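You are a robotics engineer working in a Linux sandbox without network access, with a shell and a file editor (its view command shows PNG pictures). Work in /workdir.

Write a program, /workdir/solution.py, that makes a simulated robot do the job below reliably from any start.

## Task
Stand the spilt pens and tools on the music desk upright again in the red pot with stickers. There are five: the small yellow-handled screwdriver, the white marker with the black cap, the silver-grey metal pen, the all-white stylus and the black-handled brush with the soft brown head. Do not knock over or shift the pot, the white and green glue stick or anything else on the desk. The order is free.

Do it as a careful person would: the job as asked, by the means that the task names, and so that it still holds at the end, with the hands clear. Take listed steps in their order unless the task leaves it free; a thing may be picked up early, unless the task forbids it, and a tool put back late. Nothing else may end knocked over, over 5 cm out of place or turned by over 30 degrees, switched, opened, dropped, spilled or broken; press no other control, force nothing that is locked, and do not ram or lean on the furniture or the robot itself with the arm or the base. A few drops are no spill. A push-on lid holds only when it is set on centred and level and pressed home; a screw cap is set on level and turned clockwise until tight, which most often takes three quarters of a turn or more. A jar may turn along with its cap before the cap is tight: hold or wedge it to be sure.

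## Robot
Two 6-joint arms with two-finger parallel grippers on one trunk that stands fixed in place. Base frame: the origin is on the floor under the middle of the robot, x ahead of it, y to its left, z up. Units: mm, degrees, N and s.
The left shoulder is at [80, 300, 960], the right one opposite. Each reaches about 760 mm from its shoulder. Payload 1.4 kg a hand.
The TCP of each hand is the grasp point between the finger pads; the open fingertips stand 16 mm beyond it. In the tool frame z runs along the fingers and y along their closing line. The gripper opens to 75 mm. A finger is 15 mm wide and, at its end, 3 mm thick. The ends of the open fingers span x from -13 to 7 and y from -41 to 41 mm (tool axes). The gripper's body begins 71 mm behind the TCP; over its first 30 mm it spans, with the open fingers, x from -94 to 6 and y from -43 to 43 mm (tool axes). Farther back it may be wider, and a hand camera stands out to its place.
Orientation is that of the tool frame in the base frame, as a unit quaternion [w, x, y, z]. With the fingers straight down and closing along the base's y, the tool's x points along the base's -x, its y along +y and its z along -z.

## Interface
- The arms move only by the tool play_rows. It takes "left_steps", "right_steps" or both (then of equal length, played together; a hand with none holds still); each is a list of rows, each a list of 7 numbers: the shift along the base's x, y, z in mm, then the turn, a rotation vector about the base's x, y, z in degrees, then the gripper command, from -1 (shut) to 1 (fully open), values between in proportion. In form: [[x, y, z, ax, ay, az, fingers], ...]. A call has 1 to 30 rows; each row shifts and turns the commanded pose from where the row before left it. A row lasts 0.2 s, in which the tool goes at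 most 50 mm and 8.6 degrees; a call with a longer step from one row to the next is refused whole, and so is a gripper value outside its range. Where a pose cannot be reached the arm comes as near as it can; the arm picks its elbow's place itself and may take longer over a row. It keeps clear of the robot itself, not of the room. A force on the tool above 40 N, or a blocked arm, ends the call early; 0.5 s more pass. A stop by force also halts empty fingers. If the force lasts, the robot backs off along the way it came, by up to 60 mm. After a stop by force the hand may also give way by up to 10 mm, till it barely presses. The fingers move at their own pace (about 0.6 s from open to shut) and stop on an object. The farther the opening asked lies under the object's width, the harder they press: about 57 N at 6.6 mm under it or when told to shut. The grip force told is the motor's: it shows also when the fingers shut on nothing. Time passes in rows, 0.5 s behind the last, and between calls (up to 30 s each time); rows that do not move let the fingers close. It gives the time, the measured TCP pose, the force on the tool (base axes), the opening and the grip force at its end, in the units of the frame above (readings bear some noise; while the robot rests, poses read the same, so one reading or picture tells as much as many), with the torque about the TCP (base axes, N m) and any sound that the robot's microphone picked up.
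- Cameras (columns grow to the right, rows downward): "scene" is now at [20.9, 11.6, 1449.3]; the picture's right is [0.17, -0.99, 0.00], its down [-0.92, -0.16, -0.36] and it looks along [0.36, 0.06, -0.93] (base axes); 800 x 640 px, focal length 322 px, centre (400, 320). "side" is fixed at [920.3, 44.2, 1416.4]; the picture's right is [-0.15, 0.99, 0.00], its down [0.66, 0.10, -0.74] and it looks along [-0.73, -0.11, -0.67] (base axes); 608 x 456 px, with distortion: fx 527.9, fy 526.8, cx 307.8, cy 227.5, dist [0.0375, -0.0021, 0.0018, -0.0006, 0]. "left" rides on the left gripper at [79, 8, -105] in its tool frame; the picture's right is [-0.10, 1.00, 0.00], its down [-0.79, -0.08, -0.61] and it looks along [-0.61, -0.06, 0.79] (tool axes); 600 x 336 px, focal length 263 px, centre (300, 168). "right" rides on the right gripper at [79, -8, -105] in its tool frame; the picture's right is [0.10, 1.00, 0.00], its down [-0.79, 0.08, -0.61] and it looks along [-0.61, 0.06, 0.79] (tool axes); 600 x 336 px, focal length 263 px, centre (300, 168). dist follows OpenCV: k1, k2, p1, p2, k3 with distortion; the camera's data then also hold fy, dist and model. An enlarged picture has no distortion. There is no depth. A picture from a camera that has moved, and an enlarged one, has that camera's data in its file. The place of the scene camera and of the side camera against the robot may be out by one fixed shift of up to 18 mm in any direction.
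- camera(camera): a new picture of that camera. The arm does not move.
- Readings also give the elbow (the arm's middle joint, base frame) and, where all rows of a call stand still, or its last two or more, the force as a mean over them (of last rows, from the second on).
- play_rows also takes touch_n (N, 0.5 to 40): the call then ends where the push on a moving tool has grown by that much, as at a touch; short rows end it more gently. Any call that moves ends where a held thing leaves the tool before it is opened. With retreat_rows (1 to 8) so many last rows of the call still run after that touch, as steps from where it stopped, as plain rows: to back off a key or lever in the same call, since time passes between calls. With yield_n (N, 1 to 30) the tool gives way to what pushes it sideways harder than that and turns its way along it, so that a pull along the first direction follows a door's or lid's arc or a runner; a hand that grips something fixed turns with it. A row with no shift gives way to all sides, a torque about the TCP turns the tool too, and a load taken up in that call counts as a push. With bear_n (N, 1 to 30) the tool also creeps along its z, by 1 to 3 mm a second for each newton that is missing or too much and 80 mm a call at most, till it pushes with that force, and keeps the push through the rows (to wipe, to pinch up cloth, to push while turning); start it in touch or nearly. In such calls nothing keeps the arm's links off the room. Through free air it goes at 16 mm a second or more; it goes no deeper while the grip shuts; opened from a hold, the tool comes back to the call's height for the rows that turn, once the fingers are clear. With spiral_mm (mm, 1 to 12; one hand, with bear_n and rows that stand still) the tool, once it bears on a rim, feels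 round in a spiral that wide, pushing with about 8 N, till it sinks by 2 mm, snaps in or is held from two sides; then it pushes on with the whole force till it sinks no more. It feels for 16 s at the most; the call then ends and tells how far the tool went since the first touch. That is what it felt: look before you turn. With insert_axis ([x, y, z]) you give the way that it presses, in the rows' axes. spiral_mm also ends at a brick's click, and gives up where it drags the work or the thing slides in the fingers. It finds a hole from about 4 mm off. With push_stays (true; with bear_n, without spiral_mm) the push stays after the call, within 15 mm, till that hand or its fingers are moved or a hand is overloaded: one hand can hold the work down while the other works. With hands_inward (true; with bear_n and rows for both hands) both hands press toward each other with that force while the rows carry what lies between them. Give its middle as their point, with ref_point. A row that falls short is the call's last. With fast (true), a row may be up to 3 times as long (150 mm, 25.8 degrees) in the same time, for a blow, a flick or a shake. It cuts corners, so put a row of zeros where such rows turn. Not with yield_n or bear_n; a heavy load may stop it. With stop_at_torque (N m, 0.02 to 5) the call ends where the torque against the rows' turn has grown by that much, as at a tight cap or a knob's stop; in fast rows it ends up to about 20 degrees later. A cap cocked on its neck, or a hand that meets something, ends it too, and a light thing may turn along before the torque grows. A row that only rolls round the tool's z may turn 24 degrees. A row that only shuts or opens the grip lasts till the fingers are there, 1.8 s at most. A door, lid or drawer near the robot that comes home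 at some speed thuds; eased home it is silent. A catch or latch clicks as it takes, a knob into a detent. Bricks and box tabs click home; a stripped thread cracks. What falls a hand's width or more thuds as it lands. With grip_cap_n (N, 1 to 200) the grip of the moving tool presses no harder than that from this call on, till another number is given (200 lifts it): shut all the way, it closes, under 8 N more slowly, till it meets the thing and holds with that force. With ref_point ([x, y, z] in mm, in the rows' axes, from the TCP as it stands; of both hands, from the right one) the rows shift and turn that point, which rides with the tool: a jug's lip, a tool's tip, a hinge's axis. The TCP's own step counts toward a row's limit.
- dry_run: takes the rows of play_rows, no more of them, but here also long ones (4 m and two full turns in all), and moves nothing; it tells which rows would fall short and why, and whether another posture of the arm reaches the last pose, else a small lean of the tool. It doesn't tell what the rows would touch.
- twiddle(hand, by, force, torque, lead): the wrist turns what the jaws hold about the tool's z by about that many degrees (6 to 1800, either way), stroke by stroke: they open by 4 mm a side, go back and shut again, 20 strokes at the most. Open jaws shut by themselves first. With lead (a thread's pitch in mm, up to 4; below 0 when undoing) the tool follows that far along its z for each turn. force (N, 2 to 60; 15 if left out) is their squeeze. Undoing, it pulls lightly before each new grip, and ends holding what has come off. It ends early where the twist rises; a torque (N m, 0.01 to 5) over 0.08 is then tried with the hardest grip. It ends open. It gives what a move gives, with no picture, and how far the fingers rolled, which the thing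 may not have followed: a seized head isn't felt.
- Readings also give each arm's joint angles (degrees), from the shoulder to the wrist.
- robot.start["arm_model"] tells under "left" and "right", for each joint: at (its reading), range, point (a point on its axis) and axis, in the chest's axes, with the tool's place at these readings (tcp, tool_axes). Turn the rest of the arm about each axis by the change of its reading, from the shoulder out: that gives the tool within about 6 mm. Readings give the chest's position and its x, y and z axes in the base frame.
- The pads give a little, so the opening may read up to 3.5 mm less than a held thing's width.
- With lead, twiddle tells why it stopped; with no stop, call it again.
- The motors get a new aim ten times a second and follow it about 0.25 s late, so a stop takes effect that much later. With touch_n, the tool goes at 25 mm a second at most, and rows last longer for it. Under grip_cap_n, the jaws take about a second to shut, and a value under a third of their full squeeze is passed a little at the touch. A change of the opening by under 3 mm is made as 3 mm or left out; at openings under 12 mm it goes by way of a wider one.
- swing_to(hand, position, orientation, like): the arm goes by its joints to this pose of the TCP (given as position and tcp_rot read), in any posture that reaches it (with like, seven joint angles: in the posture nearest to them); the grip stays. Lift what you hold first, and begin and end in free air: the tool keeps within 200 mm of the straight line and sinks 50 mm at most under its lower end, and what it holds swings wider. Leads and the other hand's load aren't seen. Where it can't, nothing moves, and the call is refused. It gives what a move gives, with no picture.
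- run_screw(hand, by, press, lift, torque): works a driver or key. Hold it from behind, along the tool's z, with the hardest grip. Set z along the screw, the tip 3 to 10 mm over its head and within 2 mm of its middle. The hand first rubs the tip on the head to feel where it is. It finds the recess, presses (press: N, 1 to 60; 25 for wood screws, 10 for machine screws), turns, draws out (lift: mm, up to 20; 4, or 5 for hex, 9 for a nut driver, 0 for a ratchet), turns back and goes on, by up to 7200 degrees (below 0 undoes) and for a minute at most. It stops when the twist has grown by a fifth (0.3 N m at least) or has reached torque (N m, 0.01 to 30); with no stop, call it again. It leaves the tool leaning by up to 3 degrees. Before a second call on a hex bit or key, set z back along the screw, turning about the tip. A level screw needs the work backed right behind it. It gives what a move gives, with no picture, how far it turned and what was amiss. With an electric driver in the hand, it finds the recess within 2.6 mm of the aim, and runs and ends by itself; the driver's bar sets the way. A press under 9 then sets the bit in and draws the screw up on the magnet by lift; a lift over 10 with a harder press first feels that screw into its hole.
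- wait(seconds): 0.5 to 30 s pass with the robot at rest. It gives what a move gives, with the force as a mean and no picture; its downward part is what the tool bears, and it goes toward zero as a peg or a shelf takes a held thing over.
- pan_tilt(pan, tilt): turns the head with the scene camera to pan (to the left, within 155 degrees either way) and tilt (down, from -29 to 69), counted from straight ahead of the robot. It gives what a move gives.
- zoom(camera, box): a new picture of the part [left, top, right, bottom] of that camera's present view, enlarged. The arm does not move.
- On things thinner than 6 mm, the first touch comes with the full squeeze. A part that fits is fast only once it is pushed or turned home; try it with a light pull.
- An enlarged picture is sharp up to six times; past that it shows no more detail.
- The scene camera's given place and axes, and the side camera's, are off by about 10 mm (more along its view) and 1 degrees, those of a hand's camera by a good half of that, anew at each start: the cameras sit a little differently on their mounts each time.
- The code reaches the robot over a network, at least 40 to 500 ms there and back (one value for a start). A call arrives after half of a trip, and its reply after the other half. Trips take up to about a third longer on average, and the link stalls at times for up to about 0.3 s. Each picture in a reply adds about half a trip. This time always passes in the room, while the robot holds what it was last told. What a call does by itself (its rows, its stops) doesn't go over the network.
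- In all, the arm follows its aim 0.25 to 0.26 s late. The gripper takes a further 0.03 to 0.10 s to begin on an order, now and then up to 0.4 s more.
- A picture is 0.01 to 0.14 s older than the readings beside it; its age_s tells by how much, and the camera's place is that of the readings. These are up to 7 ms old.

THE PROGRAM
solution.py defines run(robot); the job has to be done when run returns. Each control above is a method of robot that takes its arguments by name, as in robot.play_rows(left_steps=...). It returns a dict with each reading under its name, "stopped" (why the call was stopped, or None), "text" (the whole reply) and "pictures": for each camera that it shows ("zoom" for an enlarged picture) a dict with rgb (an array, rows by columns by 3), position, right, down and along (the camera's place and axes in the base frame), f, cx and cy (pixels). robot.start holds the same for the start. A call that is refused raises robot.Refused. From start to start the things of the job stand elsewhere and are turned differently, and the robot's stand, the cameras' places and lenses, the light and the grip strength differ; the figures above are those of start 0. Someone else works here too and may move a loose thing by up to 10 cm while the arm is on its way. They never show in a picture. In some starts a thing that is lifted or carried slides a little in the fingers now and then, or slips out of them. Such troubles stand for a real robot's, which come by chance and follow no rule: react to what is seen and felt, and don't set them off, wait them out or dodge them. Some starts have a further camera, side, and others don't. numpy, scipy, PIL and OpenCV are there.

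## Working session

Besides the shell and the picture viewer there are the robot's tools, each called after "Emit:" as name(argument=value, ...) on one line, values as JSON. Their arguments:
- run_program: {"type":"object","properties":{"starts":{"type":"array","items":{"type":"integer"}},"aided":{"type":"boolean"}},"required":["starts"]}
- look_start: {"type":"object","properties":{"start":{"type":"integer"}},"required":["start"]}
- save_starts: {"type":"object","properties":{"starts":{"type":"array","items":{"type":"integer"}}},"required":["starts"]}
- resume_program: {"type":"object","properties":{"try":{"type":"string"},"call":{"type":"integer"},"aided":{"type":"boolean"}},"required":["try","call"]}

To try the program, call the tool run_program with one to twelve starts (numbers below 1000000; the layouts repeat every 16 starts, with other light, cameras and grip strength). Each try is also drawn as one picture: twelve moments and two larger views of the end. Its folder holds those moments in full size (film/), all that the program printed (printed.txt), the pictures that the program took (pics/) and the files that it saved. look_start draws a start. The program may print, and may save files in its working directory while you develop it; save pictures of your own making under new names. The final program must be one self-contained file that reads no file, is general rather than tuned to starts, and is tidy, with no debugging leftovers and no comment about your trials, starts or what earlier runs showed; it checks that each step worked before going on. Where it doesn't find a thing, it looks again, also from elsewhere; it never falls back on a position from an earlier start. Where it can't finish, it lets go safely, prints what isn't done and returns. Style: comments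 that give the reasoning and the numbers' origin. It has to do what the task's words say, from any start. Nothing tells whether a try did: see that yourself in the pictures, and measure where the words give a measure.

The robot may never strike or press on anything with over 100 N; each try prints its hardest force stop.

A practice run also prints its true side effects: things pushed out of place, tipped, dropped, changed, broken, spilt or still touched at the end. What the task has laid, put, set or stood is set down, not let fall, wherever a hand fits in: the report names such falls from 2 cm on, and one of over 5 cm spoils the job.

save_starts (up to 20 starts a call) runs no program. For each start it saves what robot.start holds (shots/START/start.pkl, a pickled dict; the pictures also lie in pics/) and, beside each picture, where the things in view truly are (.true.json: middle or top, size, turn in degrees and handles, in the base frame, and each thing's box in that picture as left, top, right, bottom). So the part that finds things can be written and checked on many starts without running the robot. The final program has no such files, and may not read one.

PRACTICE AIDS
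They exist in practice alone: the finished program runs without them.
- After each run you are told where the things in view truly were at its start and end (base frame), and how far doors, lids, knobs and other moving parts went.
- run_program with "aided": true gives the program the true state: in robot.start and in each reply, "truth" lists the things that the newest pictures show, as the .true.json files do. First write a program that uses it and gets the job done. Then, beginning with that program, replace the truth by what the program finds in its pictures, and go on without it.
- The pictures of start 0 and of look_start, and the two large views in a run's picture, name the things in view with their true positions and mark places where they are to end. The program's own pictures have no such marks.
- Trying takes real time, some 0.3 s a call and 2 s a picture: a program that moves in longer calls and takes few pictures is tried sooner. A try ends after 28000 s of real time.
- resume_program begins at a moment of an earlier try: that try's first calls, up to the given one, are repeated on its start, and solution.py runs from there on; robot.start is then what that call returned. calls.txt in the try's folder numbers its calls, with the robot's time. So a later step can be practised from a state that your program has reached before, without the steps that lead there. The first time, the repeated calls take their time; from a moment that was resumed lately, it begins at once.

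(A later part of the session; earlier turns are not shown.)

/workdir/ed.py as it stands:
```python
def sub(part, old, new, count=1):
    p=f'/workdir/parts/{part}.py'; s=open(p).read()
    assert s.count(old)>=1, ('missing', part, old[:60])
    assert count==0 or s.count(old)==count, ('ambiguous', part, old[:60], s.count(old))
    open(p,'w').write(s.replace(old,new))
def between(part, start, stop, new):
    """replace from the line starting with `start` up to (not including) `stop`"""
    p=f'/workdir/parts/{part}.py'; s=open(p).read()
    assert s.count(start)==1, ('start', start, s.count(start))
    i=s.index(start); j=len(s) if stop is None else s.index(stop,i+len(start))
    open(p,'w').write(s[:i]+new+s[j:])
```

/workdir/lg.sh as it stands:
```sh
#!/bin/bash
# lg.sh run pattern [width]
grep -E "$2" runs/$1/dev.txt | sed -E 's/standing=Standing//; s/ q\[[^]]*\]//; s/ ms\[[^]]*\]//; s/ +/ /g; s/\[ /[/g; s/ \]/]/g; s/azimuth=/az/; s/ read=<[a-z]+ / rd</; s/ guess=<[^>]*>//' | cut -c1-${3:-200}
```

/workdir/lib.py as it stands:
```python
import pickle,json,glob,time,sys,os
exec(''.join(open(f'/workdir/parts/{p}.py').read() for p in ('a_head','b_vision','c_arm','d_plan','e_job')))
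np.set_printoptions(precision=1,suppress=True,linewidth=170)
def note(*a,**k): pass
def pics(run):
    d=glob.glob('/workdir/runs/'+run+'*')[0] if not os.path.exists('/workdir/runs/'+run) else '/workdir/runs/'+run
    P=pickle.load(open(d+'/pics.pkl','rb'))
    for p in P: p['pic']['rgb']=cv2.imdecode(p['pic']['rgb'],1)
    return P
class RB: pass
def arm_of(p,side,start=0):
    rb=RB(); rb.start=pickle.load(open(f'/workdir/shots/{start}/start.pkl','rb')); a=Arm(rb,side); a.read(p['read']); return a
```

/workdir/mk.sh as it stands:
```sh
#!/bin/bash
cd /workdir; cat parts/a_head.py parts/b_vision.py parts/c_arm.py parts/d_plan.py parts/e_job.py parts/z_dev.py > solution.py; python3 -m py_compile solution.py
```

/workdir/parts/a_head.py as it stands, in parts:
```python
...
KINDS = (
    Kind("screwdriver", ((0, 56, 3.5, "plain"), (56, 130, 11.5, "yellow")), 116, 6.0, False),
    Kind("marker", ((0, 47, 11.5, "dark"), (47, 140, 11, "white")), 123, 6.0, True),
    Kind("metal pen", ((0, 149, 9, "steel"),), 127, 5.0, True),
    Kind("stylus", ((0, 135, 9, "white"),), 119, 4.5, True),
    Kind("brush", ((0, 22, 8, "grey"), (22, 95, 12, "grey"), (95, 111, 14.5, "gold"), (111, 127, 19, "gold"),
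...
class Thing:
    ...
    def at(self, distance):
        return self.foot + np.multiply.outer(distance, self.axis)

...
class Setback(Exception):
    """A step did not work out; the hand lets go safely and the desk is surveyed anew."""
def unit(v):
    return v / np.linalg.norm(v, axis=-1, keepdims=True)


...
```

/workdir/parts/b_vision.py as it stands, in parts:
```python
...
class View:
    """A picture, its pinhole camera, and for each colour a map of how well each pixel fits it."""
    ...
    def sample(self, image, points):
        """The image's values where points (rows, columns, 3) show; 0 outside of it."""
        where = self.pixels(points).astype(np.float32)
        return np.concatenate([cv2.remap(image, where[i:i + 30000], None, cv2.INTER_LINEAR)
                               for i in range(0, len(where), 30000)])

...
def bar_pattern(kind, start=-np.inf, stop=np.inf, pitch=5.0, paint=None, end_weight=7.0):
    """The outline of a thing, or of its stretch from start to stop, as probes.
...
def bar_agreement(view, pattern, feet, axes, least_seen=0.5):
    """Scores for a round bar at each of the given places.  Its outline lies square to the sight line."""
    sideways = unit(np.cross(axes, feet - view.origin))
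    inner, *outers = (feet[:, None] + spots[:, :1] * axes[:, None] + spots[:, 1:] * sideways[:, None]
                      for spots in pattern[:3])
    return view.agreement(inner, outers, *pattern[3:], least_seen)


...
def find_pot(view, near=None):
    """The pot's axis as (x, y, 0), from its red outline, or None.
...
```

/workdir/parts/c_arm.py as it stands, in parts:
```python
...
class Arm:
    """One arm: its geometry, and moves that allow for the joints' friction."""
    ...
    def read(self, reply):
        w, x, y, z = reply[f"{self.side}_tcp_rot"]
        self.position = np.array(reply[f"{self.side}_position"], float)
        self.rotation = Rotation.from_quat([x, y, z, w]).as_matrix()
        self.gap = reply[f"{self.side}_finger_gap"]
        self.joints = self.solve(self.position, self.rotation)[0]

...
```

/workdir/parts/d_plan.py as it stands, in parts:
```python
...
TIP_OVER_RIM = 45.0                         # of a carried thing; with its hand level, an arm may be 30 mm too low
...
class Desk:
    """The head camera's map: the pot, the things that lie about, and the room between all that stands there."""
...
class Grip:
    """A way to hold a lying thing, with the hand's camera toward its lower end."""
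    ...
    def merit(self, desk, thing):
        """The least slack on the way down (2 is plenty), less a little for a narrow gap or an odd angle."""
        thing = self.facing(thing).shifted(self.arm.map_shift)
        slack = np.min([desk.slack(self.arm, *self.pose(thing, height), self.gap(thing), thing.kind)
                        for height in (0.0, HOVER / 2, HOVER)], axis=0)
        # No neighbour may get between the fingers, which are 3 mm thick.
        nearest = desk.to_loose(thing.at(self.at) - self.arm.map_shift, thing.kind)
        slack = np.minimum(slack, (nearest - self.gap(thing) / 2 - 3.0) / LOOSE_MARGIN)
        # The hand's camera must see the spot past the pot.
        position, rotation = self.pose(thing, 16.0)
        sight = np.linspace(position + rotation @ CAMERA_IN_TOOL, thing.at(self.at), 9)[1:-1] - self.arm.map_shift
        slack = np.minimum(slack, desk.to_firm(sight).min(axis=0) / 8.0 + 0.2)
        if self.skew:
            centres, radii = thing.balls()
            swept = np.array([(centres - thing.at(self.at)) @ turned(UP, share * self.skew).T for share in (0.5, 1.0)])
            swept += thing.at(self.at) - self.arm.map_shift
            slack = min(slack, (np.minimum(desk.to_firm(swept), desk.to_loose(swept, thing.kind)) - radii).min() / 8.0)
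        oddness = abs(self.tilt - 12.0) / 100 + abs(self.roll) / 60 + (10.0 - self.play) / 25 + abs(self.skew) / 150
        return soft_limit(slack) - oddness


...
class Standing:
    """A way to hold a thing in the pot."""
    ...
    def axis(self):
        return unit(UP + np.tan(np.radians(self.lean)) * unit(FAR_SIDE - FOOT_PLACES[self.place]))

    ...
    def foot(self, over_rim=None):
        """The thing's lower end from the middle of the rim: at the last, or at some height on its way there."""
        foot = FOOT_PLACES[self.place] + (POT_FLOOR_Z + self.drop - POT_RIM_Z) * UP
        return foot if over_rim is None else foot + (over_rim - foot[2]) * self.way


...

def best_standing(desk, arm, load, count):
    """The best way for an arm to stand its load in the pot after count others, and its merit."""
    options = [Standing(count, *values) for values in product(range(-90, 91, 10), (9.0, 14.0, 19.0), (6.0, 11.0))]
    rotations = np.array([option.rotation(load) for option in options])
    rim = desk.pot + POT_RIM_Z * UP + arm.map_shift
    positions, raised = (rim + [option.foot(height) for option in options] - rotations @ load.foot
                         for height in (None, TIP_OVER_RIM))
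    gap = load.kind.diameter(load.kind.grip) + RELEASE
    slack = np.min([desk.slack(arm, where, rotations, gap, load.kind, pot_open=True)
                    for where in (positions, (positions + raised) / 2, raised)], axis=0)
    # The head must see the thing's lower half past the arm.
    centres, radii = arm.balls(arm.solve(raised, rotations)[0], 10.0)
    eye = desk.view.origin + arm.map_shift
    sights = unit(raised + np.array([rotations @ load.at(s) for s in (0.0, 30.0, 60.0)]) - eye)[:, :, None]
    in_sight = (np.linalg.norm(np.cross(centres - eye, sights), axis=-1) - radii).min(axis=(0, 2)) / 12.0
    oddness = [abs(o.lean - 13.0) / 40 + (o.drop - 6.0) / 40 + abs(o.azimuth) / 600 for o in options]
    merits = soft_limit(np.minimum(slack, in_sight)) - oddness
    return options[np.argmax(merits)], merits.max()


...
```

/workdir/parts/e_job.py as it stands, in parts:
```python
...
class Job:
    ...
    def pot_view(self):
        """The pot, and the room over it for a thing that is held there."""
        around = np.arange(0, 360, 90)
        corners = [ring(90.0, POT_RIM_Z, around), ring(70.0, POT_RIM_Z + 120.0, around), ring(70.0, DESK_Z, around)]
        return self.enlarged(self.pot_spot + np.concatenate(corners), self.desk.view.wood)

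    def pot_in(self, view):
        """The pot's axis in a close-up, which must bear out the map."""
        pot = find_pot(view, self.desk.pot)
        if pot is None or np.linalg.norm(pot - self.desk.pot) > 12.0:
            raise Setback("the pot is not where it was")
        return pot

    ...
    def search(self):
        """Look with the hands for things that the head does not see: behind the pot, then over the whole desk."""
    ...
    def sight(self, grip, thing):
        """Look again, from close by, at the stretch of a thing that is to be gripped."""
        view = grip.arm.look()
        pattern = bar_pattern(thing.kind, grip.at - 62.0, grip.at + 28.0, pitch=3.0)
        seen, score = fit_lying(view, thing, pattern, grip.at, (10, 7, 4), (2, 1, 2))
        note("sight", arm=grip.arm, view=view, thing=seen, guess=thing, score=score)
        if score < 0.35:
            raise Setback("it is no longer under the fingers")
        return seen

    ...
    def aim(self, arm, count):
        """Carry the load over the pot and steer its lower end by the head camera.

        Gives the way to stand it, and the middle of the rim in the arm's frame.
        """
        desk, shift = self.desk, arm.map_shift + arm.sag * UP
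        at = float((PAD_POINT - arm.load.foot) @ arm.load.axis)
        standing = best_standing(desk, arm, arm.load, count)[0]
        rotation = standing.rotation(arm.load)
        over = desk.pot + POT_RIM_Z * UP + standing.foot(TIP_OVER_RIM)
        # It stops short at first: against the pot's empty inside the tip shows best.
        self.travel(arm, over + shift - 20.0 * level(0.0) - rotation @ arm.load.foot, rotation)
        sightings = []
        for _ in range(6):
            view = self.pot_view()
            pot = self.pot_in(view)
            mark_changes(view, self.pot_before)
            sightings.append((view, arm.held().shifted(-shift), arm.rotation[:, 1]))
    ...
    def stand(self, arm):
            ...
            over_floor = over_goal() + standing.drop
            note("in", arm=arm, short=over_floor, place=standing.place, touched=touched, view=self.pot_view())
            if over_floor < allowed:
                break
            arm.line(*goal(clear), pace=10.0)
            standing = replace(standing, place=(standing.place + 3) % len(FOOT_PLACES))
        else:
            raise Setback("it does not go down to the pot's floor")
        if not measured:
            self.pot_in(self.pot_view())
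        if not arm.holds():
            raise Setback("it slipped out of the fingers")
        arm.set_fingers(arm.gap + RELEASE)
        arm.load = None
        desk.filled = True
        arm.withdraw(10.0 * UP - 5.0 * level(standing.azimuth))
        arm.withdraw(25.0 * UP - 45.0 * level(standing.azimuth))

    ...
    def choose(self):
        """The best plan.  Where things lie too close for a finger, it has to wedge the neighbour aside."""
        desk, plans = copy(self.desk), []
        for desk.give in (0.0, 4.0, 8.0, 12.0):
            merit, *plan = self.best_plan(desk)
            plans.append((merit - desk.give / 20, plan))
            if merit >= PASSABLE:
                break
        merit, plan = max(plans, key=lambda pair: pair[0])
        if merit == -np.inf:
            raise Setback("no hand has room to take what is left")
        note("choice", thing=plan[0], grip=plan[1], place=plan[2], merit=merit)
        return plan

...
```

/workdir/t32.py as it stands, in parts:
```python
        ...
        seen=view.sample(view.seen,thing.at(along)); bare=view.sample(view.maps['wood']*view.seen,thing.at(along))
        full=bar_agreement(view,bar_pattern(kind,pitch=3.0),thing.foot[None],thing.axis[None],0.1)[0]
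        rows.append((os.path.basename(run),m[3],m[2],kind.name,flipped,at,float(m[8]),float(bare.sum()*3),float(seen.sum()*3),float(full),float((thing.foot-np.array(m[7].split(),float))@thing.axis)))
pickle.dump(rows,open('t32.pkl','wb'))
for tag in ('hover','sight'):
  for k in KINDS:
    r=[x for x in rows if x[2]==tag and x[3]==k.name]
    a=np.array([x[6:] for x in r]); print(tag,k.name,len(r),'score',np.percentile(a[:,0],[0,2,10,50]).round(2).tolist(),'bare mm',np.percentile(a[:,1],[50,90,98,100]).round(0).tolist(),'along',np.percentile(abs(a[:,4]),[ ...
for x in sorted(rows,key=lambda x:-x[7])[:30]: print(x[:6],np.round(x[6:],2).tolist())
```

```bash
cd /workdir && python3 - <<'EOF'
s=open('t32.py').read()
s=s.replace("full=bar_agreement(view,bar_pattern(kind,pitch=3.0),thing.foot[None],thing.axis[None],0.1)[0]","beyond=thing.at(kind.length+np.arange(4.0,28.0,3.0)[None]); full=3*view.sample(view.maps[kind.parts[-1][3]]*view.seen,beyond).sum(); seen=view.sample(view.seen,beyond)")
s=s[:s.index("for tag in ('hover'")]+'''
for tag in ('hover','sight'):
  for k in KINDS:
    r=[x for x in rows if x[2]==tag and x[3]==k.name and x[5]==k.grip]
    a=np.array([x[6:] for x in r]); print(tag,k.name,len(r),'seen',np.percentile(a[:,2],[0,10,50]).round(0).tolist(),'over',np.percentile(a[:,3],[50,90,98,100]).round(0).tolist())
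for x in sorted(rows,key=lambda x:-x[9])[:40]: print(x[:6],np.round(x[6:],2).tolist())
'''
open('t33.py','w').write(s)
EOF
python3 t33.py
```

```text
hover screwdriver 29 seen [0.0, 24.0, 24.0] over [0.0, 4.0, 9.0, 9.0]
hover marker 29 seen [0.0, 10.0, 24.0] over [0.0, 0.0, 0.0, 0.0]
hover metal pen 29 seen [24.0, 24.0, 24.0] over [0.0, 0.0, 0.0, 0.0]
hover stylus 29 seen [13.0, 24.0, 24.0] over [0.0, 0.0, 0.0, 0.0]
hover brush 28 seen [21.0, 24.0, 24.0] over [1.0, 9.0, 13.0, 14.0]
sight screwdriver 83 seen [24.0, 24.0, 24.0] over [0.0, 6.0, 16.0, 24.0]
sight marker 87 seen [6.0, 24.0, 24.0] over [0.0, 0.0, 0.0, 0.0]
sight metal pen 88 seen [24.0, 24.0, 24.0] over [0.0, 0.0, 0.0, 3.0]
sight stylus 87 seen [24.0, 24.0, 24.0] over [0.0, 0.0, 19.0, 24.0]
sight brush 108 seen [0.0, 0.0, 1.0] over [0.0, 9.0, 16.0, 22.0]
('020_start37', 'd007', 'sight', 'screwdriver', 0, 116.0) [0.14, 19.89, 24.0, 24.0, 11.54]
('020_start41', 'd006', 'hover', 'screwdriver', 1, 48.0) [0.76, 0.0, 24.0, 24.0, 15.34]
('020_start43', 'd046', 'hover', 'brush', 0, 34.0) [0.82, 0.0, 24.0, 24.0, 12.72]
('020_start43', 'd047', 'sight', 'brush', 0, 34.0) [1.0, 0.0, 24.0, 24.0, -11.1]
('020_start46', 'd050', 'sight', 'brush', 0, 46.0) [0.99, 0.0, 24.0, 24.0, -9.07]
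('020_start46', 'd052', 'sight', 'brush', 0, 46.0) [0.76, 0.0, 24.0, 24.0, -3.71]
('020_start51', 'd038', 'hover', 'brush', 1, 55.0) [0.68, 0.0, 24.0, 24.0, 13.58]
('020_start51', 'd039', 'sight', 'brush', 1, 55.0) [0.63, 2.11, 24.0, 24.0, 4.48]
('020_start51', 'd040', 'sight', 'brush', 1, 55.0) [0.61, 0.74, 24.0, 24.0, 2.47]
('020_start51', 'd041', 'sight', 'brush', 1, 55.0) [0.5, 0.4, 24.0, 24.0, -11.16]
('020_start51', 'd059', 'hover', 'screwdriver', 1, 12.0) [0.59, 0.0, 24.0, 24.0, -7.99]
('023_start67', 'd037', 'hover', 'screwdriver', 1, 60.0) [0.68, 0.0, 24.0, 24.0, -2.99]
('023_start67', 'd059', 'hover', 'screwdriver', 1, 60.0) [0.68, 0.0, 24.0, 24.0, -1.04]
('023_start67', 'd067', 'hover', 'screwdriver', 1, 60.0) [0.67, 0.0, 24.0, 24.0, -3.58]
('023_start83', 'd072', 'hover', 'brush', 1, 55.0) [0.63, 2.05, 24.0, 24.0, 17.25]
('023_start83', 'd076', 'sight', 'brush', 1, 55.0) [0.53, 0.89, 24.0, 24.0, -11.56]
('023_start99', 'd041', 'hover', 'screwdriver', 1, 60.0) [0.69, 0.0, 24.0, 24.0, -1.66]
('023_start99', 'd056', 'hover', 'brush', 1, 55.0) [0.67, 1.82, 24.0, 24.0, 15.64]
('023_start99', 'd057', 'sight', 'brush', 1, 55.0) [0.66, 1.8, 24.0, 24.0, 4.83]
('023_start99', 'd058', 'sight', 'brush', 1, 55.0) [0.61, 0.72, 24.0, 24.0, 2.69]
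('023_start99', 'd059', 'sight', 'brush', 1, 55.0) [0.59, 1.43, 24.0, 24.0, -11.97]
('025_start35', 'd047', 'sight', 'brush', 1, 79.0) [0.97, 2.5, 24.0, 24.0, 0.67]
('025_start35', 'd048', 'sight', 'brush', 1, 79.0) [0.92, 2.39, 24.0, 24.0, 0.12]
('025_start67', 'd056', 'hover', 'brush', 1, 55.0) [0.71, 0.0, 24.0, 24.0, 13.84]
('025_start67', 'd057', 'sight', 'brush', 1, 55.0) [0.67, 0.2, 24.0, 24.0, 4.95]
('025_start67', 'd058', 'sight', 'brush', 1, 55.0) [0.61, 0.83, 24.0, 24.0, 2.74]
('025_start67', 'd059', 'sight', 'brush', 1, 55.0) [0.56, 4.16, 24.0, 24.0, -10.57]
('025_start83', 'd055', 'hover', 'brush', 1, 55.0) [0.74, 1.65, 24.0, 24.0, 7.99]
('025_start83', 'd056', 'sight', 'brush', 1, 55.0) [0.62, 0.55, 24.0, 24.0, 4.69]
('025_start83', 'd057', 'sight', 'brush', 1, 55.0) [0.51, 3.12, 24.0, 24.0, 7.79]
('025_start83', 'd058', 'sight', 'brush', 1, 55.0) [0.59, 0.74, 24.0, 24.0, -9.17]
('025_start83', 'd059', 'sight', 'brush', 1, 55.0) [0.51, 2.91, 24.0, 24.0, 9.49]
('025_start83', 'd060', 'sight', 'brush', 1, 55.0) [0.53, 3.09, 24.0, 24.0, -12.16]
('025_start99', 'd056', 'sight', 'brush', 1, 55.0) [0.65, 2.42, 24.0, 24.0, 4.52]
('025_start99', 'd057', 'sight', 'brush', 1, 55.0) [0.63, 3.41, 24.0, 24.0, -0.11]
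('025_start99', 'd058', 'sight', 'brush', 1, 55.0) [0.64, 3.32, 24.0, 24.0, -8.89]
('027_start209', 'd007', 'sight', 'screwdriver', 0, 116.0) [0.13, 17.48, 24.0, 24.0, 11.14]
('027_start211', 'd006', 'hover', 'screwdriver', 1, 24.0) [0.72, 0.0, 24.0, 24.0, 8.38]
('027_start211', 'd031', 'sight', 'stylus', 1, 119.0) [0.5, 54.11, 24.0, 24.0, 11.67]
('027_start211', 'd032', 'sight', 'stylus', 1, 119.0) [0.67, 45.0, 24.0, 24.0, 11.73]
```

```bash
cd /workdir && cat runs/026_start210/printed.txt; echo; ls runs/026_start210/pics/*.png | sed 's/.*\///' | head -30 | tr '\n' ' '; grep "camera\|zoom" runs/026_start210/calls.txt | head -30 | tr '\n' ';'; ./lg.sh 027_start210 "choice|setback|over" 260 | head -8
```

```text
screwdriver: the pot is not where it was
All five stand in the pot.

000_left.png 000_right.png 000_scene.png 000_side.png 002_scene.png 003_zoom.png 004_zoom.png 009_right.png 012_zoom.png 013_zoom.png 018_left.png 021_zoom.png 022_zoom.png 027_left.png 030_left.png 032_left.png 038_left.png 044_zoom.png 048_zoom.png 063_zoom.png 064_zoom.png 069_right.png 072_right.png 074_right.png 080_right.png 085_zoom.png 087_zoom.png 102_right.png 111_zoom.png 112_zoom.png 2 1.6 s camera;3 2.0 s zoom;4 10.5 s zoom;7 17.6 s camera;9 22.9 s zoom;10 31.5 s zoom;13 37.9 s camera;15 43.9 s zoom;16 53.0 s zoom;19 60.1 s camera;22 63.2 s camera;24 64.8 s camera;29 69.4 s camera;33 78.9 s zoom;36 87.4 s zoom;48 109.8 s zoom;49 117.9 s zoom;52 125.4 s camera;55 128.1 s camera;57 129.7 s camera;62 134.1 s camera;66 144.2 s zoom;68 146.4 s zoom;81 160.9 s camera;89 175.3 s zoom;90 183.7 s zoom;93 190.3 s camera;96 193.3 s camera;98 194.9 s camera;103 199.4 s camera;#16 t44 choice thing=<screw foot[282.3 -45.5 756.] b0.1 z0.00> grip=<r f0 at116 a-10 r0 p10> place=None merit=0.82
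#19 t59 hover d006 arm=r p[393.1 -20.6 834.8] gap32.0 thing=<screw foot[276.5 -19.7 756.] b-2.9 z0.00> score=1.00
#33 t77 over d010 arm=r p[543.6 -34.6 1021.5] gap10.6 thing=<screw foot[527.4 -39.4 906.2] b10.1 z0.94> score=0.76 pot=[556. -48.2 0.] (place=0, az30, lean=14.0, drop=6.0) rd<foot[522.8 -30.1 907.7] b1.0 z0.97>
#35 t80 over d011 arm=r p[569.2 -44. 1020.9] gap10.6 thing=<screw foot[554. -47.7 905.] b8.9 z0.94> score=0.73 pot=[555.9 -48.1 0.] (place=0, az30, lean=14.0, drop=6.0) rd<foot[549.1 -39.1 907.] b0.1 z0.97>
#48 t94 inside error=[-13.7 3.5 0.] over=20.62 sag=10.19 arm=r p[552.4 -44.9 905.] gap10.6
#58 t109 choice thing=<stylu foot[279.9 80.2 754.5] b-0.4 z0.00> grip=<l f0 at119 a10 r0 p10> place=None merit=1.19
#61 t124 hover d016 arm=l p[401.9 82.8 836.2] gap29.0 thing=<stylu foot[277.3 70. 754.5] b5.0 z0.00> score=1.00
#75 t145 over d020 arm=l p[550.2 -45.2 1030.5] gap7.2 thing=<stylu foot[540. -39.7 907.5] b-24.0 z0.93> score=0.96 pot=[556.2 -47.8 0.] (place=1, az-40, lean=14.0, drop=6.0) rd<foot[528.7 -44.4 907.9] b-15.3 z0.97>
```

```bash
cd /workdir && python3 - <<'EOF'
exec(open('lib.py').read())
r='runs/026_start210/pics/'
def load(n):
    j=json.load(open(r+n+'.json')); j['rgb']=cv2.imread(r+n+'.png')[...,::-1].copy(); return j
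w=View(load('021_zoom')).wood
for n in ('004_zoom','013_zoom','022_zoom','044_zoom','048_zoom','064_zoom','085_zoom','112_zoom'):
    v=View(load(n),w); print(n,find_pot(v,np.array([556.,-48,0])))
ims=[cv2.resize(cv2.imread(r+n+'.png'),(500,400)) for n in ('022_zoom','044_zoom','048_zoom','064_zoom','085_zoom','112_zoom')]
cv2.imwrite('v.png',np.vstack([np.hstack(ims[i:i+3]) for i in (0,3)]))
EOF
```

```text
004_zoom [553.1 -49.4   0. ]
013_zoom [553.  -49.4   0. ]
022_zoom [553.1 -49.4   0. ]
044_zoom [555.7 -48.2   0. ]
048_zoom None
064_zoom [553.  -49.4   0. ]
085_zoom [556. -48.   0.]
112_zoom [555.9 -48.2   0. ]
```

View /workdir/v.png

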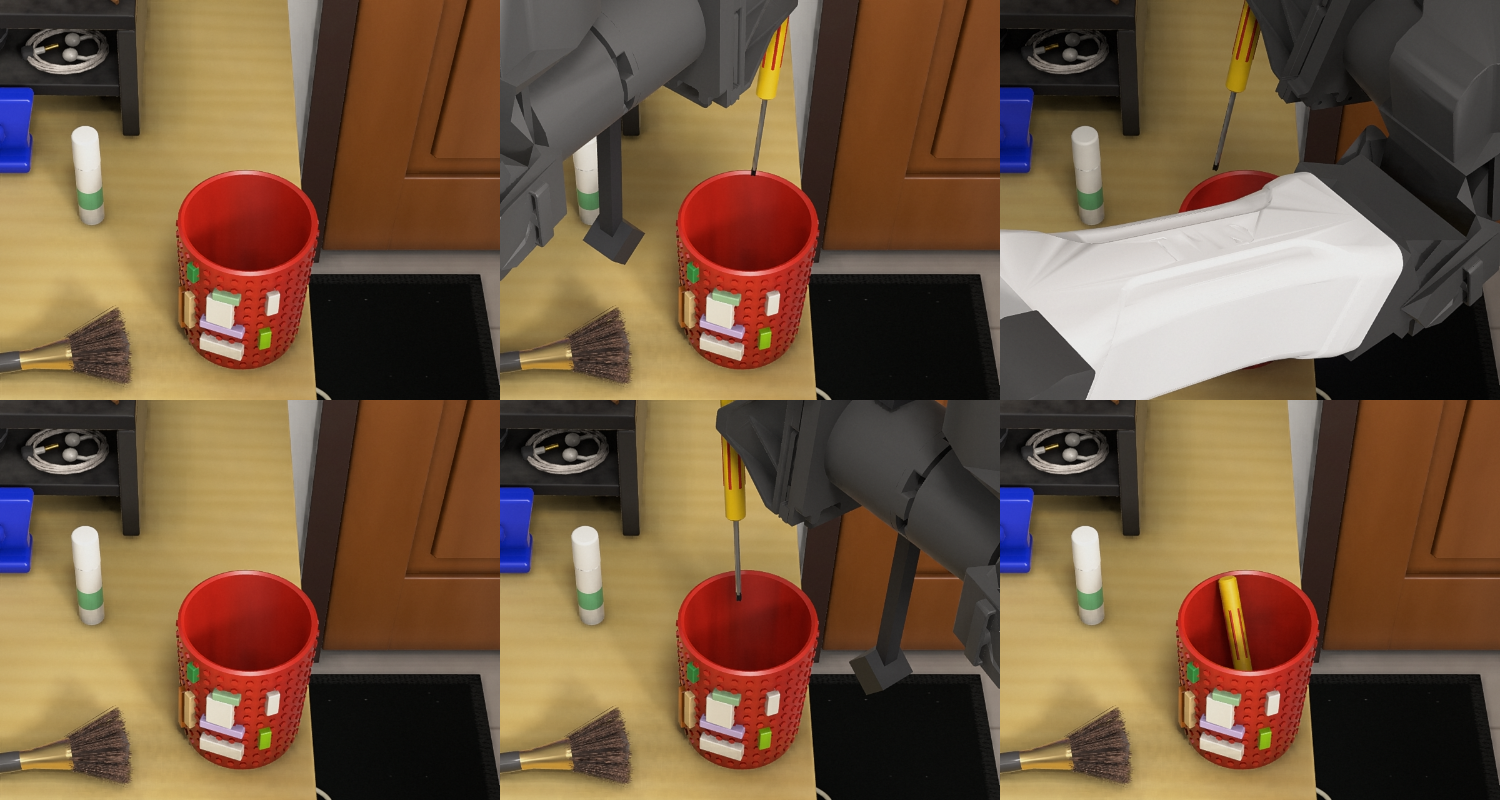

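```bash
cd /workdir && cat > t34.py <<'EOF'
exec(open('lib.py').read())
for run in sys.argv[1:]:
    r=f'runs/{run}/pics/'
    def load(n):
        j=json.load(open(r+n+'.json')); j['rgb']=cv2.imread(r+n+'.png')[...,::-1].copy(); return j
    v=View(load('003_zoom')); p=find_pot(v); out=[]
    for f in sorted(glob.glob(r+'*_zoom.png'))[1:]:
        n=os.path.basename(f)[:-4]; j=load(n)
        if j['f']<1300: continue
        q=find_pot(View(j,v.wood),p)
        out.append(f"{n[:3]}:"+('-' if q is None else f"{q[0]-p[0]:.0f},{q[1]-p[1]:.0f}"))
    print(run,' '.join(out))
EOF
python3 t34.py 026_start210 026_start211 026_start207
python3 - <<'EOF'
import re,glob
import numpy as np
# pot shifts per insertion in aided dev runs
for f in sorted(glob.glob('/workdir/runs/02[03457]_start*/dev.txt')):
    last=None; name=None; stage=''
    for l in open(f):
        m=re.search(r'choice .*thing=<(\w+).*grip=<(\w)',l)
        if m: name=m[1]+' '+m[2]
        m=re.match(r'#\d+ t\d+ (over|rim|in|hover|sight) ',l)
        if m: stage=m[1]
        m=re.search(r'POT (-?\d+),(-?\d+)',l)
        if m:
            p=np.array([int(m[1]),int(m[2])])
            if last is not None and np.linalg.norm(p-last)>=3: print(f.split('/')[-2],name,'after',stage,p-last)
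            last=p
EOF
```

```text
026_start210 004:0,1 013:0,1 022:0,1 044:3,2 048:- 064:0,1 085:3,2 087:3,2 112:3,2 132:3,2 134:3,2 159:3,2 178:3,2 181:3,2 183:3,2 210:3,-3 228:3,-3 230:3,-3 256:2,-4 279:1,-7 281:1,-7 283:1,-7 309:3,-7
026_start211 004:4,1 013:3,1 021:3,1 038:3,1 060:3,2 062:3,1 090:3,1 109:3,1 111:3,1 150:3,1 169:3,1 171:3,1 197:-0,-0 225:0,0 244:4,2 246:0,0 271:10,2 298:9,2 316:7,3 318:8,2 342:8,-1
026_start207 004:-1,0 012:-1,0 020:-1,0 052:-1,0 085:-1,-0 116:-1,-0 135:-1,0 138:-1,-0 165:-0,1 183:-1,-0 185:-1,1 187:-1,-0 214:-0,-0 233:-1,-0 235:-0,-0 262:-0,-0 280:-0,-0 282:-1,1 284:-1,0 327:-6,6 354:-7,6 374:-8,6 376:-7,6 416:-1,8
020_start42 marke r after over [4 1]
020_start42 brush l after in [5 1]
020_start48 brush r after in [-3 -2]
020_start51 screw r after hover [16  7]
020_start51 screw r after over [ 9 -2]
020_start51 screw r after in [ 9 -5]
020_start54 metal r after over [3 2]
023_start67 stylu r after over [-9 -2]
023_start67 stylu r after rim [-3 -1]
023_start83 brush l after over [ 2 -3]
025_start131 brush l after in [4 0]
025_start35 None after  [93 30]
027_start211 stylu r after rim [5 0]
```

```bash
cd /workdir && python3 - <<'EOF'
import re,glob
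for f in sorted(glob.glob('/workdir/runs/02[03457]_start*/dev.txt')):
    L=open(f).read().split('\n'); prev=None
    for i,l in enumerate(L):
        m=re.search(r'choice .*thing=<(\w+).*grip=<(\w[^>]*)',l)
        if m: name=m[1]+' '+m[2]; prev=None
        m=re.search(r' held  best=\[([^\]]*)\] fit=(\S+)',l)
        if m: turn=float(m[1].split()[2]); fit=m[2]
        m=re.search(r' over .*azimuth=(-?\d+), lean=(\S+),',l)
        if m:
            if prev and abs(prev[0])>8: print(f.split('/')[-2],name,prev,'->',turn,fit,m[1],m[2])
            prev=(turn,fit,m[1],m[2])
EOF
```

```text
020_start34 stylu l f1 at119 a10 r0 p10 (8.7, '0.99', '-40', '14.0') -> -3.2 0.99 -50 14.0
020_start34 marke l f0 at123 a10 r0 p6 (8.4, '0.99', '-40', '14.0') -> 2.9 0.99 -40 14.0
020_start34 metal l f1 at127 a10 r0 p10 (14.0, '0.92', '-40', '14.0') -> -7.0 0.72 -50 14.0
020_start34 metal l f1 at127 a10 r0 p10 (-10.3, '0.66', '-50', '14.0') -> 1.4 0.75 -50 9.0
020_start45 brush l f0 at112 a0 r-8 p10 (-8.4, '0.98', '-40', '14.0') -> -4.4 0.98 -30 14.0
020_start54 brush r f0 at112 a20 r0 p10 (12.1, '0.84', '10', '14.0') -> -11.1 0.96 40 14.0
020_start54 brush r f0 at112 a20 r0 p10 (-11.1, '0.96', '40', '14.0') -> -8.8 0.91 10 14.0
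020_start54 brush r f0 at112 a20 r0 p10 (-8.8, '0.91', '10', '14.0') -> 6.1 0.81 10 9.0
023_start38 screw r f0 at116 a10 r0 p10 (-11.6, '0.74', '30', '14.0') -> -3.3 0.78 10 14.0
023_start99 metal r f0 at127 a10 r0 p10 (-25.3, '0.68', '30', '14.0') -> -5.0 0.81 10 14.0
023_start99 stylu r f1 at119 a10 r8 p10 (-22.4, '0.89', '40', '14.0') -> -4.3 0.97 20 14.0
025_start131 metal r f0 at127 a10 r0 p10 (-28.4, '0.41', '30', '14.0') -> -8.4 0.81 10 14.0
025_start131 metal r f0 at127 a10 r0 p10 (-8.4, '0.81', '10', '14.0') -> -2.4 0.94 10 14.0
025_start99 stylu r f1 at119 a10 r8 p10 (-14.1, '0.95', '30', '14.0') -> -1.8 0.96 30 14.0
025_start99 metal r f0 at127 a10 r0 p10 (-28.1, '0.55', '20', '14.0') -> 3.6 0.97 0 14.0
027_start200 brush l f0 at112 a20 r-8 p10 (8.4, '0.89', '-20', '14.0') -> -0.9 0.99 -50 9.0
027_start211 stylu r f1 at119 a10 r8 p10 (-10.1, '0.50', '30', '14.0') -> -4.5 0.57 30 14.0
```

```bash
cd /workdir && cat > e41.py <<'EOF'
exec(open('ed.py').read())
sub('d_plan','''def best_standing(desk, arm, load, count):
    """The best way for an arm to stand its load in the pot after count others, and its merit."""
    options = [Standing(count, *values) for values in product(range(-90, 91, 10), (9.0, 14.0, 19.0), (6.0, 11.0))]
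''','''def best_standing(desk, arm, load, count, azimuths=range(-90, 91, 10)):
    """The best way for an arm to stand its load in the pot after count others, and its merit."""
    options = [Standing(count, *values) for values in product(azimuths, (9.0, 14.0, 19.0), (6.0, 11.0))]
''')
sub('d_plan','''    # The head must see the thing's lower half past the arm.
''','''    # The head must see the thing's lower half and the pot's mouth past the arm.
''')
sub('d_plan','''    sights = unit(raised + np.array([rotations @ load.at(s) for s in (0.0, 30.0, 60.0)]) - eye)[:, :, None]
''','''    along = (-TIP_OVER_RIM, 0.0, 30.0, 60.0)
    sights = unit(raised + np.array([rotations @ load.at(s) for s in along]) - eye)[:, :, None]
''')
sub('e_job','''                standing = best_standing(desk, arm, arm.load, count)[0]
                rotation = standing.rotation(arm.load)
            rim''','''                # So close over the pot, the hand must not swing far.
                standing, merit = best_standing(desk, arm, arm.load, count, standing.azimuth + np.arange(-30, 31, 10))
                note("replan", merit=merit, standing=standing)
                rotation = standing.rotation(arm.load)
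            rim''')
sub('e_job','''        if score < 0.35:
            raise Setback("it is no longer under the fingers")
''','''        # A pen that has been pushed along its length still fits, but then it goes on past its supposed top.
        past_top = seen.at(seen.kind.length + np.arange(4.0, 28.0, 3.0)[None])
        goes_on = view.sample(view.maps[seen.kind.parts[-1][3]] * view.seen, past_top).mean() > 0.5
        if score < 0.35 or goes_on and seen.kind.either_way:
            raise Setback("it is no longer where it was")
''')
sub('e_job','''        if not measured:
            self.pot_in(self.pot_view())
''','''        if not measured:
            if not touched:
                raise Setback("it does not meet the pot's floor")
            self.pot_in(self.pot_view())
''')
EOF
python3 e41.py && cat > t35.py <<'EOF'
exec(open('lib.py').read())
import re
rb=RB(); rb.start=pickle.load(open(f'shots/3/start.pkl','rb'))
for run in sys.argv[1:]:
    P=pics(run); txt=open(f'runs/{run}/dev.txt').read()
    sh=[np.array([float(v) for v in m.split()]) for m in re.findall(r"shifts  shift=\[([^\]]*)\]",txt)]
    arms=[Arm(rb,'right'),Arm(rb,'left')]
    for a,s in zip(arms,sh): a.map_shift=s
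    p=[q for q in P if q['n']==3][0]
    desk=Desk(View(p['pic']),set(),False); out=[]
    for t in sorted(desk.lying,key=lambda t:t.kind.name)[::2]:
        for a in arms:
            r=[best_standing(desk,a,Grip(a,False,t.kind.grip,tilt,0.,10.).load(t),2) for tilt in (0.,10.,20.)]
            out.append(f"{t.kind.name[:3]}{a.side[0]} "+",".join(f"{m:.1f}/{s.azimuth}" for s,m in r))
    print(run[9:],' | '.join(out))
EOF
R="020_start34 020_start37 025_start35 020_start41 020_start42 020_start44 020_start46 020_start48"; python3 t35.py $R; mv parts parts_new; mv parts_v1 parts; python3 t35.py $R; mv parts parts_v1; mv parts_new parts
```

```text
34 brur 0.8/40,1.0/30,1.1/20 | brul 0.8/-40,0.9/-40,1.1/-20 | metr 1.2/40,1.3/30,1.3/20 | metl 1.1/-40,1.3/-40,1.4/-30 | styr 1.0/40,1.2/30,1.3/20 | styl 1.0/-40,1.1/-40,1.3/-20
37 brur 0.8/40,1.0/30,1.1/20 | brul 0.8/-40,1.0/-30,-0.2/-30 | metr 1.2/40,1.3/30,1.3/30 | metl 1.1/-40,1.2/-40,-0.3/-30 | styr 1.0/40,1.2/30,1.2/20 | styl 1.0/-40,1.1/-30,0.0/-30
35 brur 0.8/40,1.0/40,1.0/30 | brul 0.6/-60,0.8/-70,0.9/-50 | metr 1.2/40,1.3/40,1.3/30 | metl 1.0/-60,1.1/-60,1.3/-60 | styr 1.0/40,1.2/40,1.2/30 | styl 0.9/-50,1.0/-50,1.1/-60
41 brur 0.8/40,1.0/40,1.0/30 | brul 0.8/-40,0.9/-40,1.0/-40 | metr 1.2/40,1.3/40,1.3/30 | metl 1.1/-40,1.3/-40,1.3/-40 | styr 1.0/40,1.2/40,1.2/30 | styl 1.0/-40,1.1/-40,1.2/-40
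42 brur 0.8/40,1.0/30,1.0/30 | brul 0.7/-50,0.9/-50,1.0/-40 | metr 1.2/40,1.3/40,1.3/30 | metl 1.1/-50,1.2/-50,1.3/-40 | styr 1.1/30,1.2/30,1.2/30 | styl 0.9/-40,1.0/-50,1.2/-40
44 brur 0.9/30,1.0/30,1.1/10 | brul 0.7/-50,0.9/-40,1.1/-30 | metr 1.2/40,1.3/30,1.3/20 | metl 1.1/-50,1.2/-50,1.3/-30 | styr 1.1/30,1.2/30,1.2/20 | styl 0.9/-50,1.0/-40,1.2/-40
46 brur 0.9/30,1.0/30,1.1/10 | brul 0.7/-50,0.9/-40,1.1/-30 | metr 1.2/40,1.3/30,1.3/20 | metl 1.1/-50,1.2/-40,1.4/-30 | styr 1.1/30,1.2/30,1.2/20 | styl 0.9/-40,1.1/-40,1.2/-40
48 brur 0.9/30,1.0/30,1.1/10 | brul 0.7/-50,0.9/-40,1.1/-30 | metr 1.2/30,1.3/30,1.3/20 | metl 1.1/-50,1.2/-40,1.4/-30 | styr 1.1/30,1.2/30,1.3/20 | styl 0.9/-50,1.1/-40,1.2/-40
34 brur 0.8/40,1.0/30,1.1/20 | brul 0.8/-40,0.9/-40,1.1/-20 | metr 1.2/40,1.3/30,1.3/20 | metl 1.1/-40,1.3/-40,1.4/-30 | styr 1.0/40,1.2/30,1.3/20 | styl 1.0/-40,1.1/-40,1.3/-20
37 brur 0.8/40,1.0/30,1.1/20 | brul 0.8/-40,1.0/-30,-0.2/-30 | metr 1.2/40,1.3/30,1.3/30 | metl 1.1/-40,1.2/-40,-0.3/-30 | styr 1.0/40,1.2/30,1.2/20 | styl 1.0/-40,1.1/-30,0.0/-30
35 brur 0.8/40,1.0/40,1.0/30 | brul 0.6/-60,0.8/-70,0.9/-50 | metr 1.2/40,1.3/40,1.3/30 | metl 1.0/-60,1.1/-60,1.3/-60 | styr 1.0/40,1.2/40,1.2/30 | styl 0.9/-50,1.0/-50,1.1/-60
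41 brur 0.8/40,1.0/40,1.0/30 | brul 0.8/-40,0.9/-40,1.0/-40 | metr 1.2/40,1.3/40,1.3/30 | metl 1.1/-40,1.3/-40,1.3/-40 | styr 1.0/40,1.2/40,1.2/30 | styl 1.0/-40,1.1/-40,1.2/-40
42 brur 0.8/40,1.0/30,1.0/30 | brul 0.7/-50,0.9/-50,1.0/-40 | metr 1.2/40,1.3/40,1.3/30 | metl 1.1/-50,1.2/-50,1.3/-40 | styr 1.1/30,1.2/30,1.2/30 | styl 0.9/-40,1.0/-50,1.2/-40
44 brur 0.9/30,1.0/30,1.1/10 | brul 0.7/-50,0.9/-40,1.1/-30 | metr 1.2/40,1.3/30,1.3/20 | metl 1.1/-50,1.2/-50,1.3/-30 | styr 1.1/30,1.2/30,1.2/20 | styl 0.9/-50,1.0/-40,1.2/-40
46 brur 0.9/30,1.0/30,1.1/10 | brul 0.7/-50,0.9/-40,1.1/-20 | metr 1.2/40,1.3/30,1.3/20 | metl 1.1/-50,1.2/-40,1.4/-30 | styr 1.1/30,1.2/30,1.2/20 | styl 0.9/-40,1.1/-40,1.2/-40
48 brur 0.9/30,1.0/30,1.1/10 | brul 0.7/-50,0.9/-40,1.1/-30 | metr 1.2/30,1.3/30,1.3/20 | metl 1.1/-50,1.2/-40,1.4/-30 | styr 1.1/30,1.2/30,1.3/20 | styl 0.9/-50,1.1/-40,1.2/-40
```

```bash
cd /workdir && cat > e42.py <<'EOF'
exec(open('ed.py').read())
sub('d_plan','''        oddness = abs(self.tilt - 12.0) / 100 + abs(self.roll) / 60 + (10.0 - self.play) / 25 + abs(self.skew) / 150
''','''        oddness = abs(self.tilt - 12.0) / 100 + abs(self.roll) / 60 + abs(self.skew) / 150 + (1.0 - self.play / 10) ** 2
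''')
sub('e_job','(0.0, 4.0, 8.0, 12.0)','(0.0, 5.0, 10.0)')
EOF
python3 e42.py && python3 t31.py | grep -v "^[0-9]*\.0 \[" ; grep -h gripped runs/02[03457]_start*/dev.txt | sed 's/.*aside=//' | python3 -c "
import sys,numpy as np; a=np.array(sys.stdin.read().split(),float); print(len(a),np.percentile(a,[50,75,90,98,100]))"; python3 final.py; ./mk.sh
```

```text
marker [478.8 188.4 756. ] -44.39200445743554
metal pen [450.9 188.1 755. ] -43.87705342032277
choice metal pen ('left', False, np.float64(12.0), 0.0, 0.0, 3.0, 0.0) [460.  60. 755.] 0.21348974436582716
9.04424500465393
choice marker ('left', False, np.float64(70.0), -10.0, 0.0, 3.0, 0.0) [480.  80. 756.] -0.2824758231183315
26.87880563735962
182 [1.85   2.8225 4.947  6.5468 9.8   ]
unused aim merit 1412
lines 1583 long []
```

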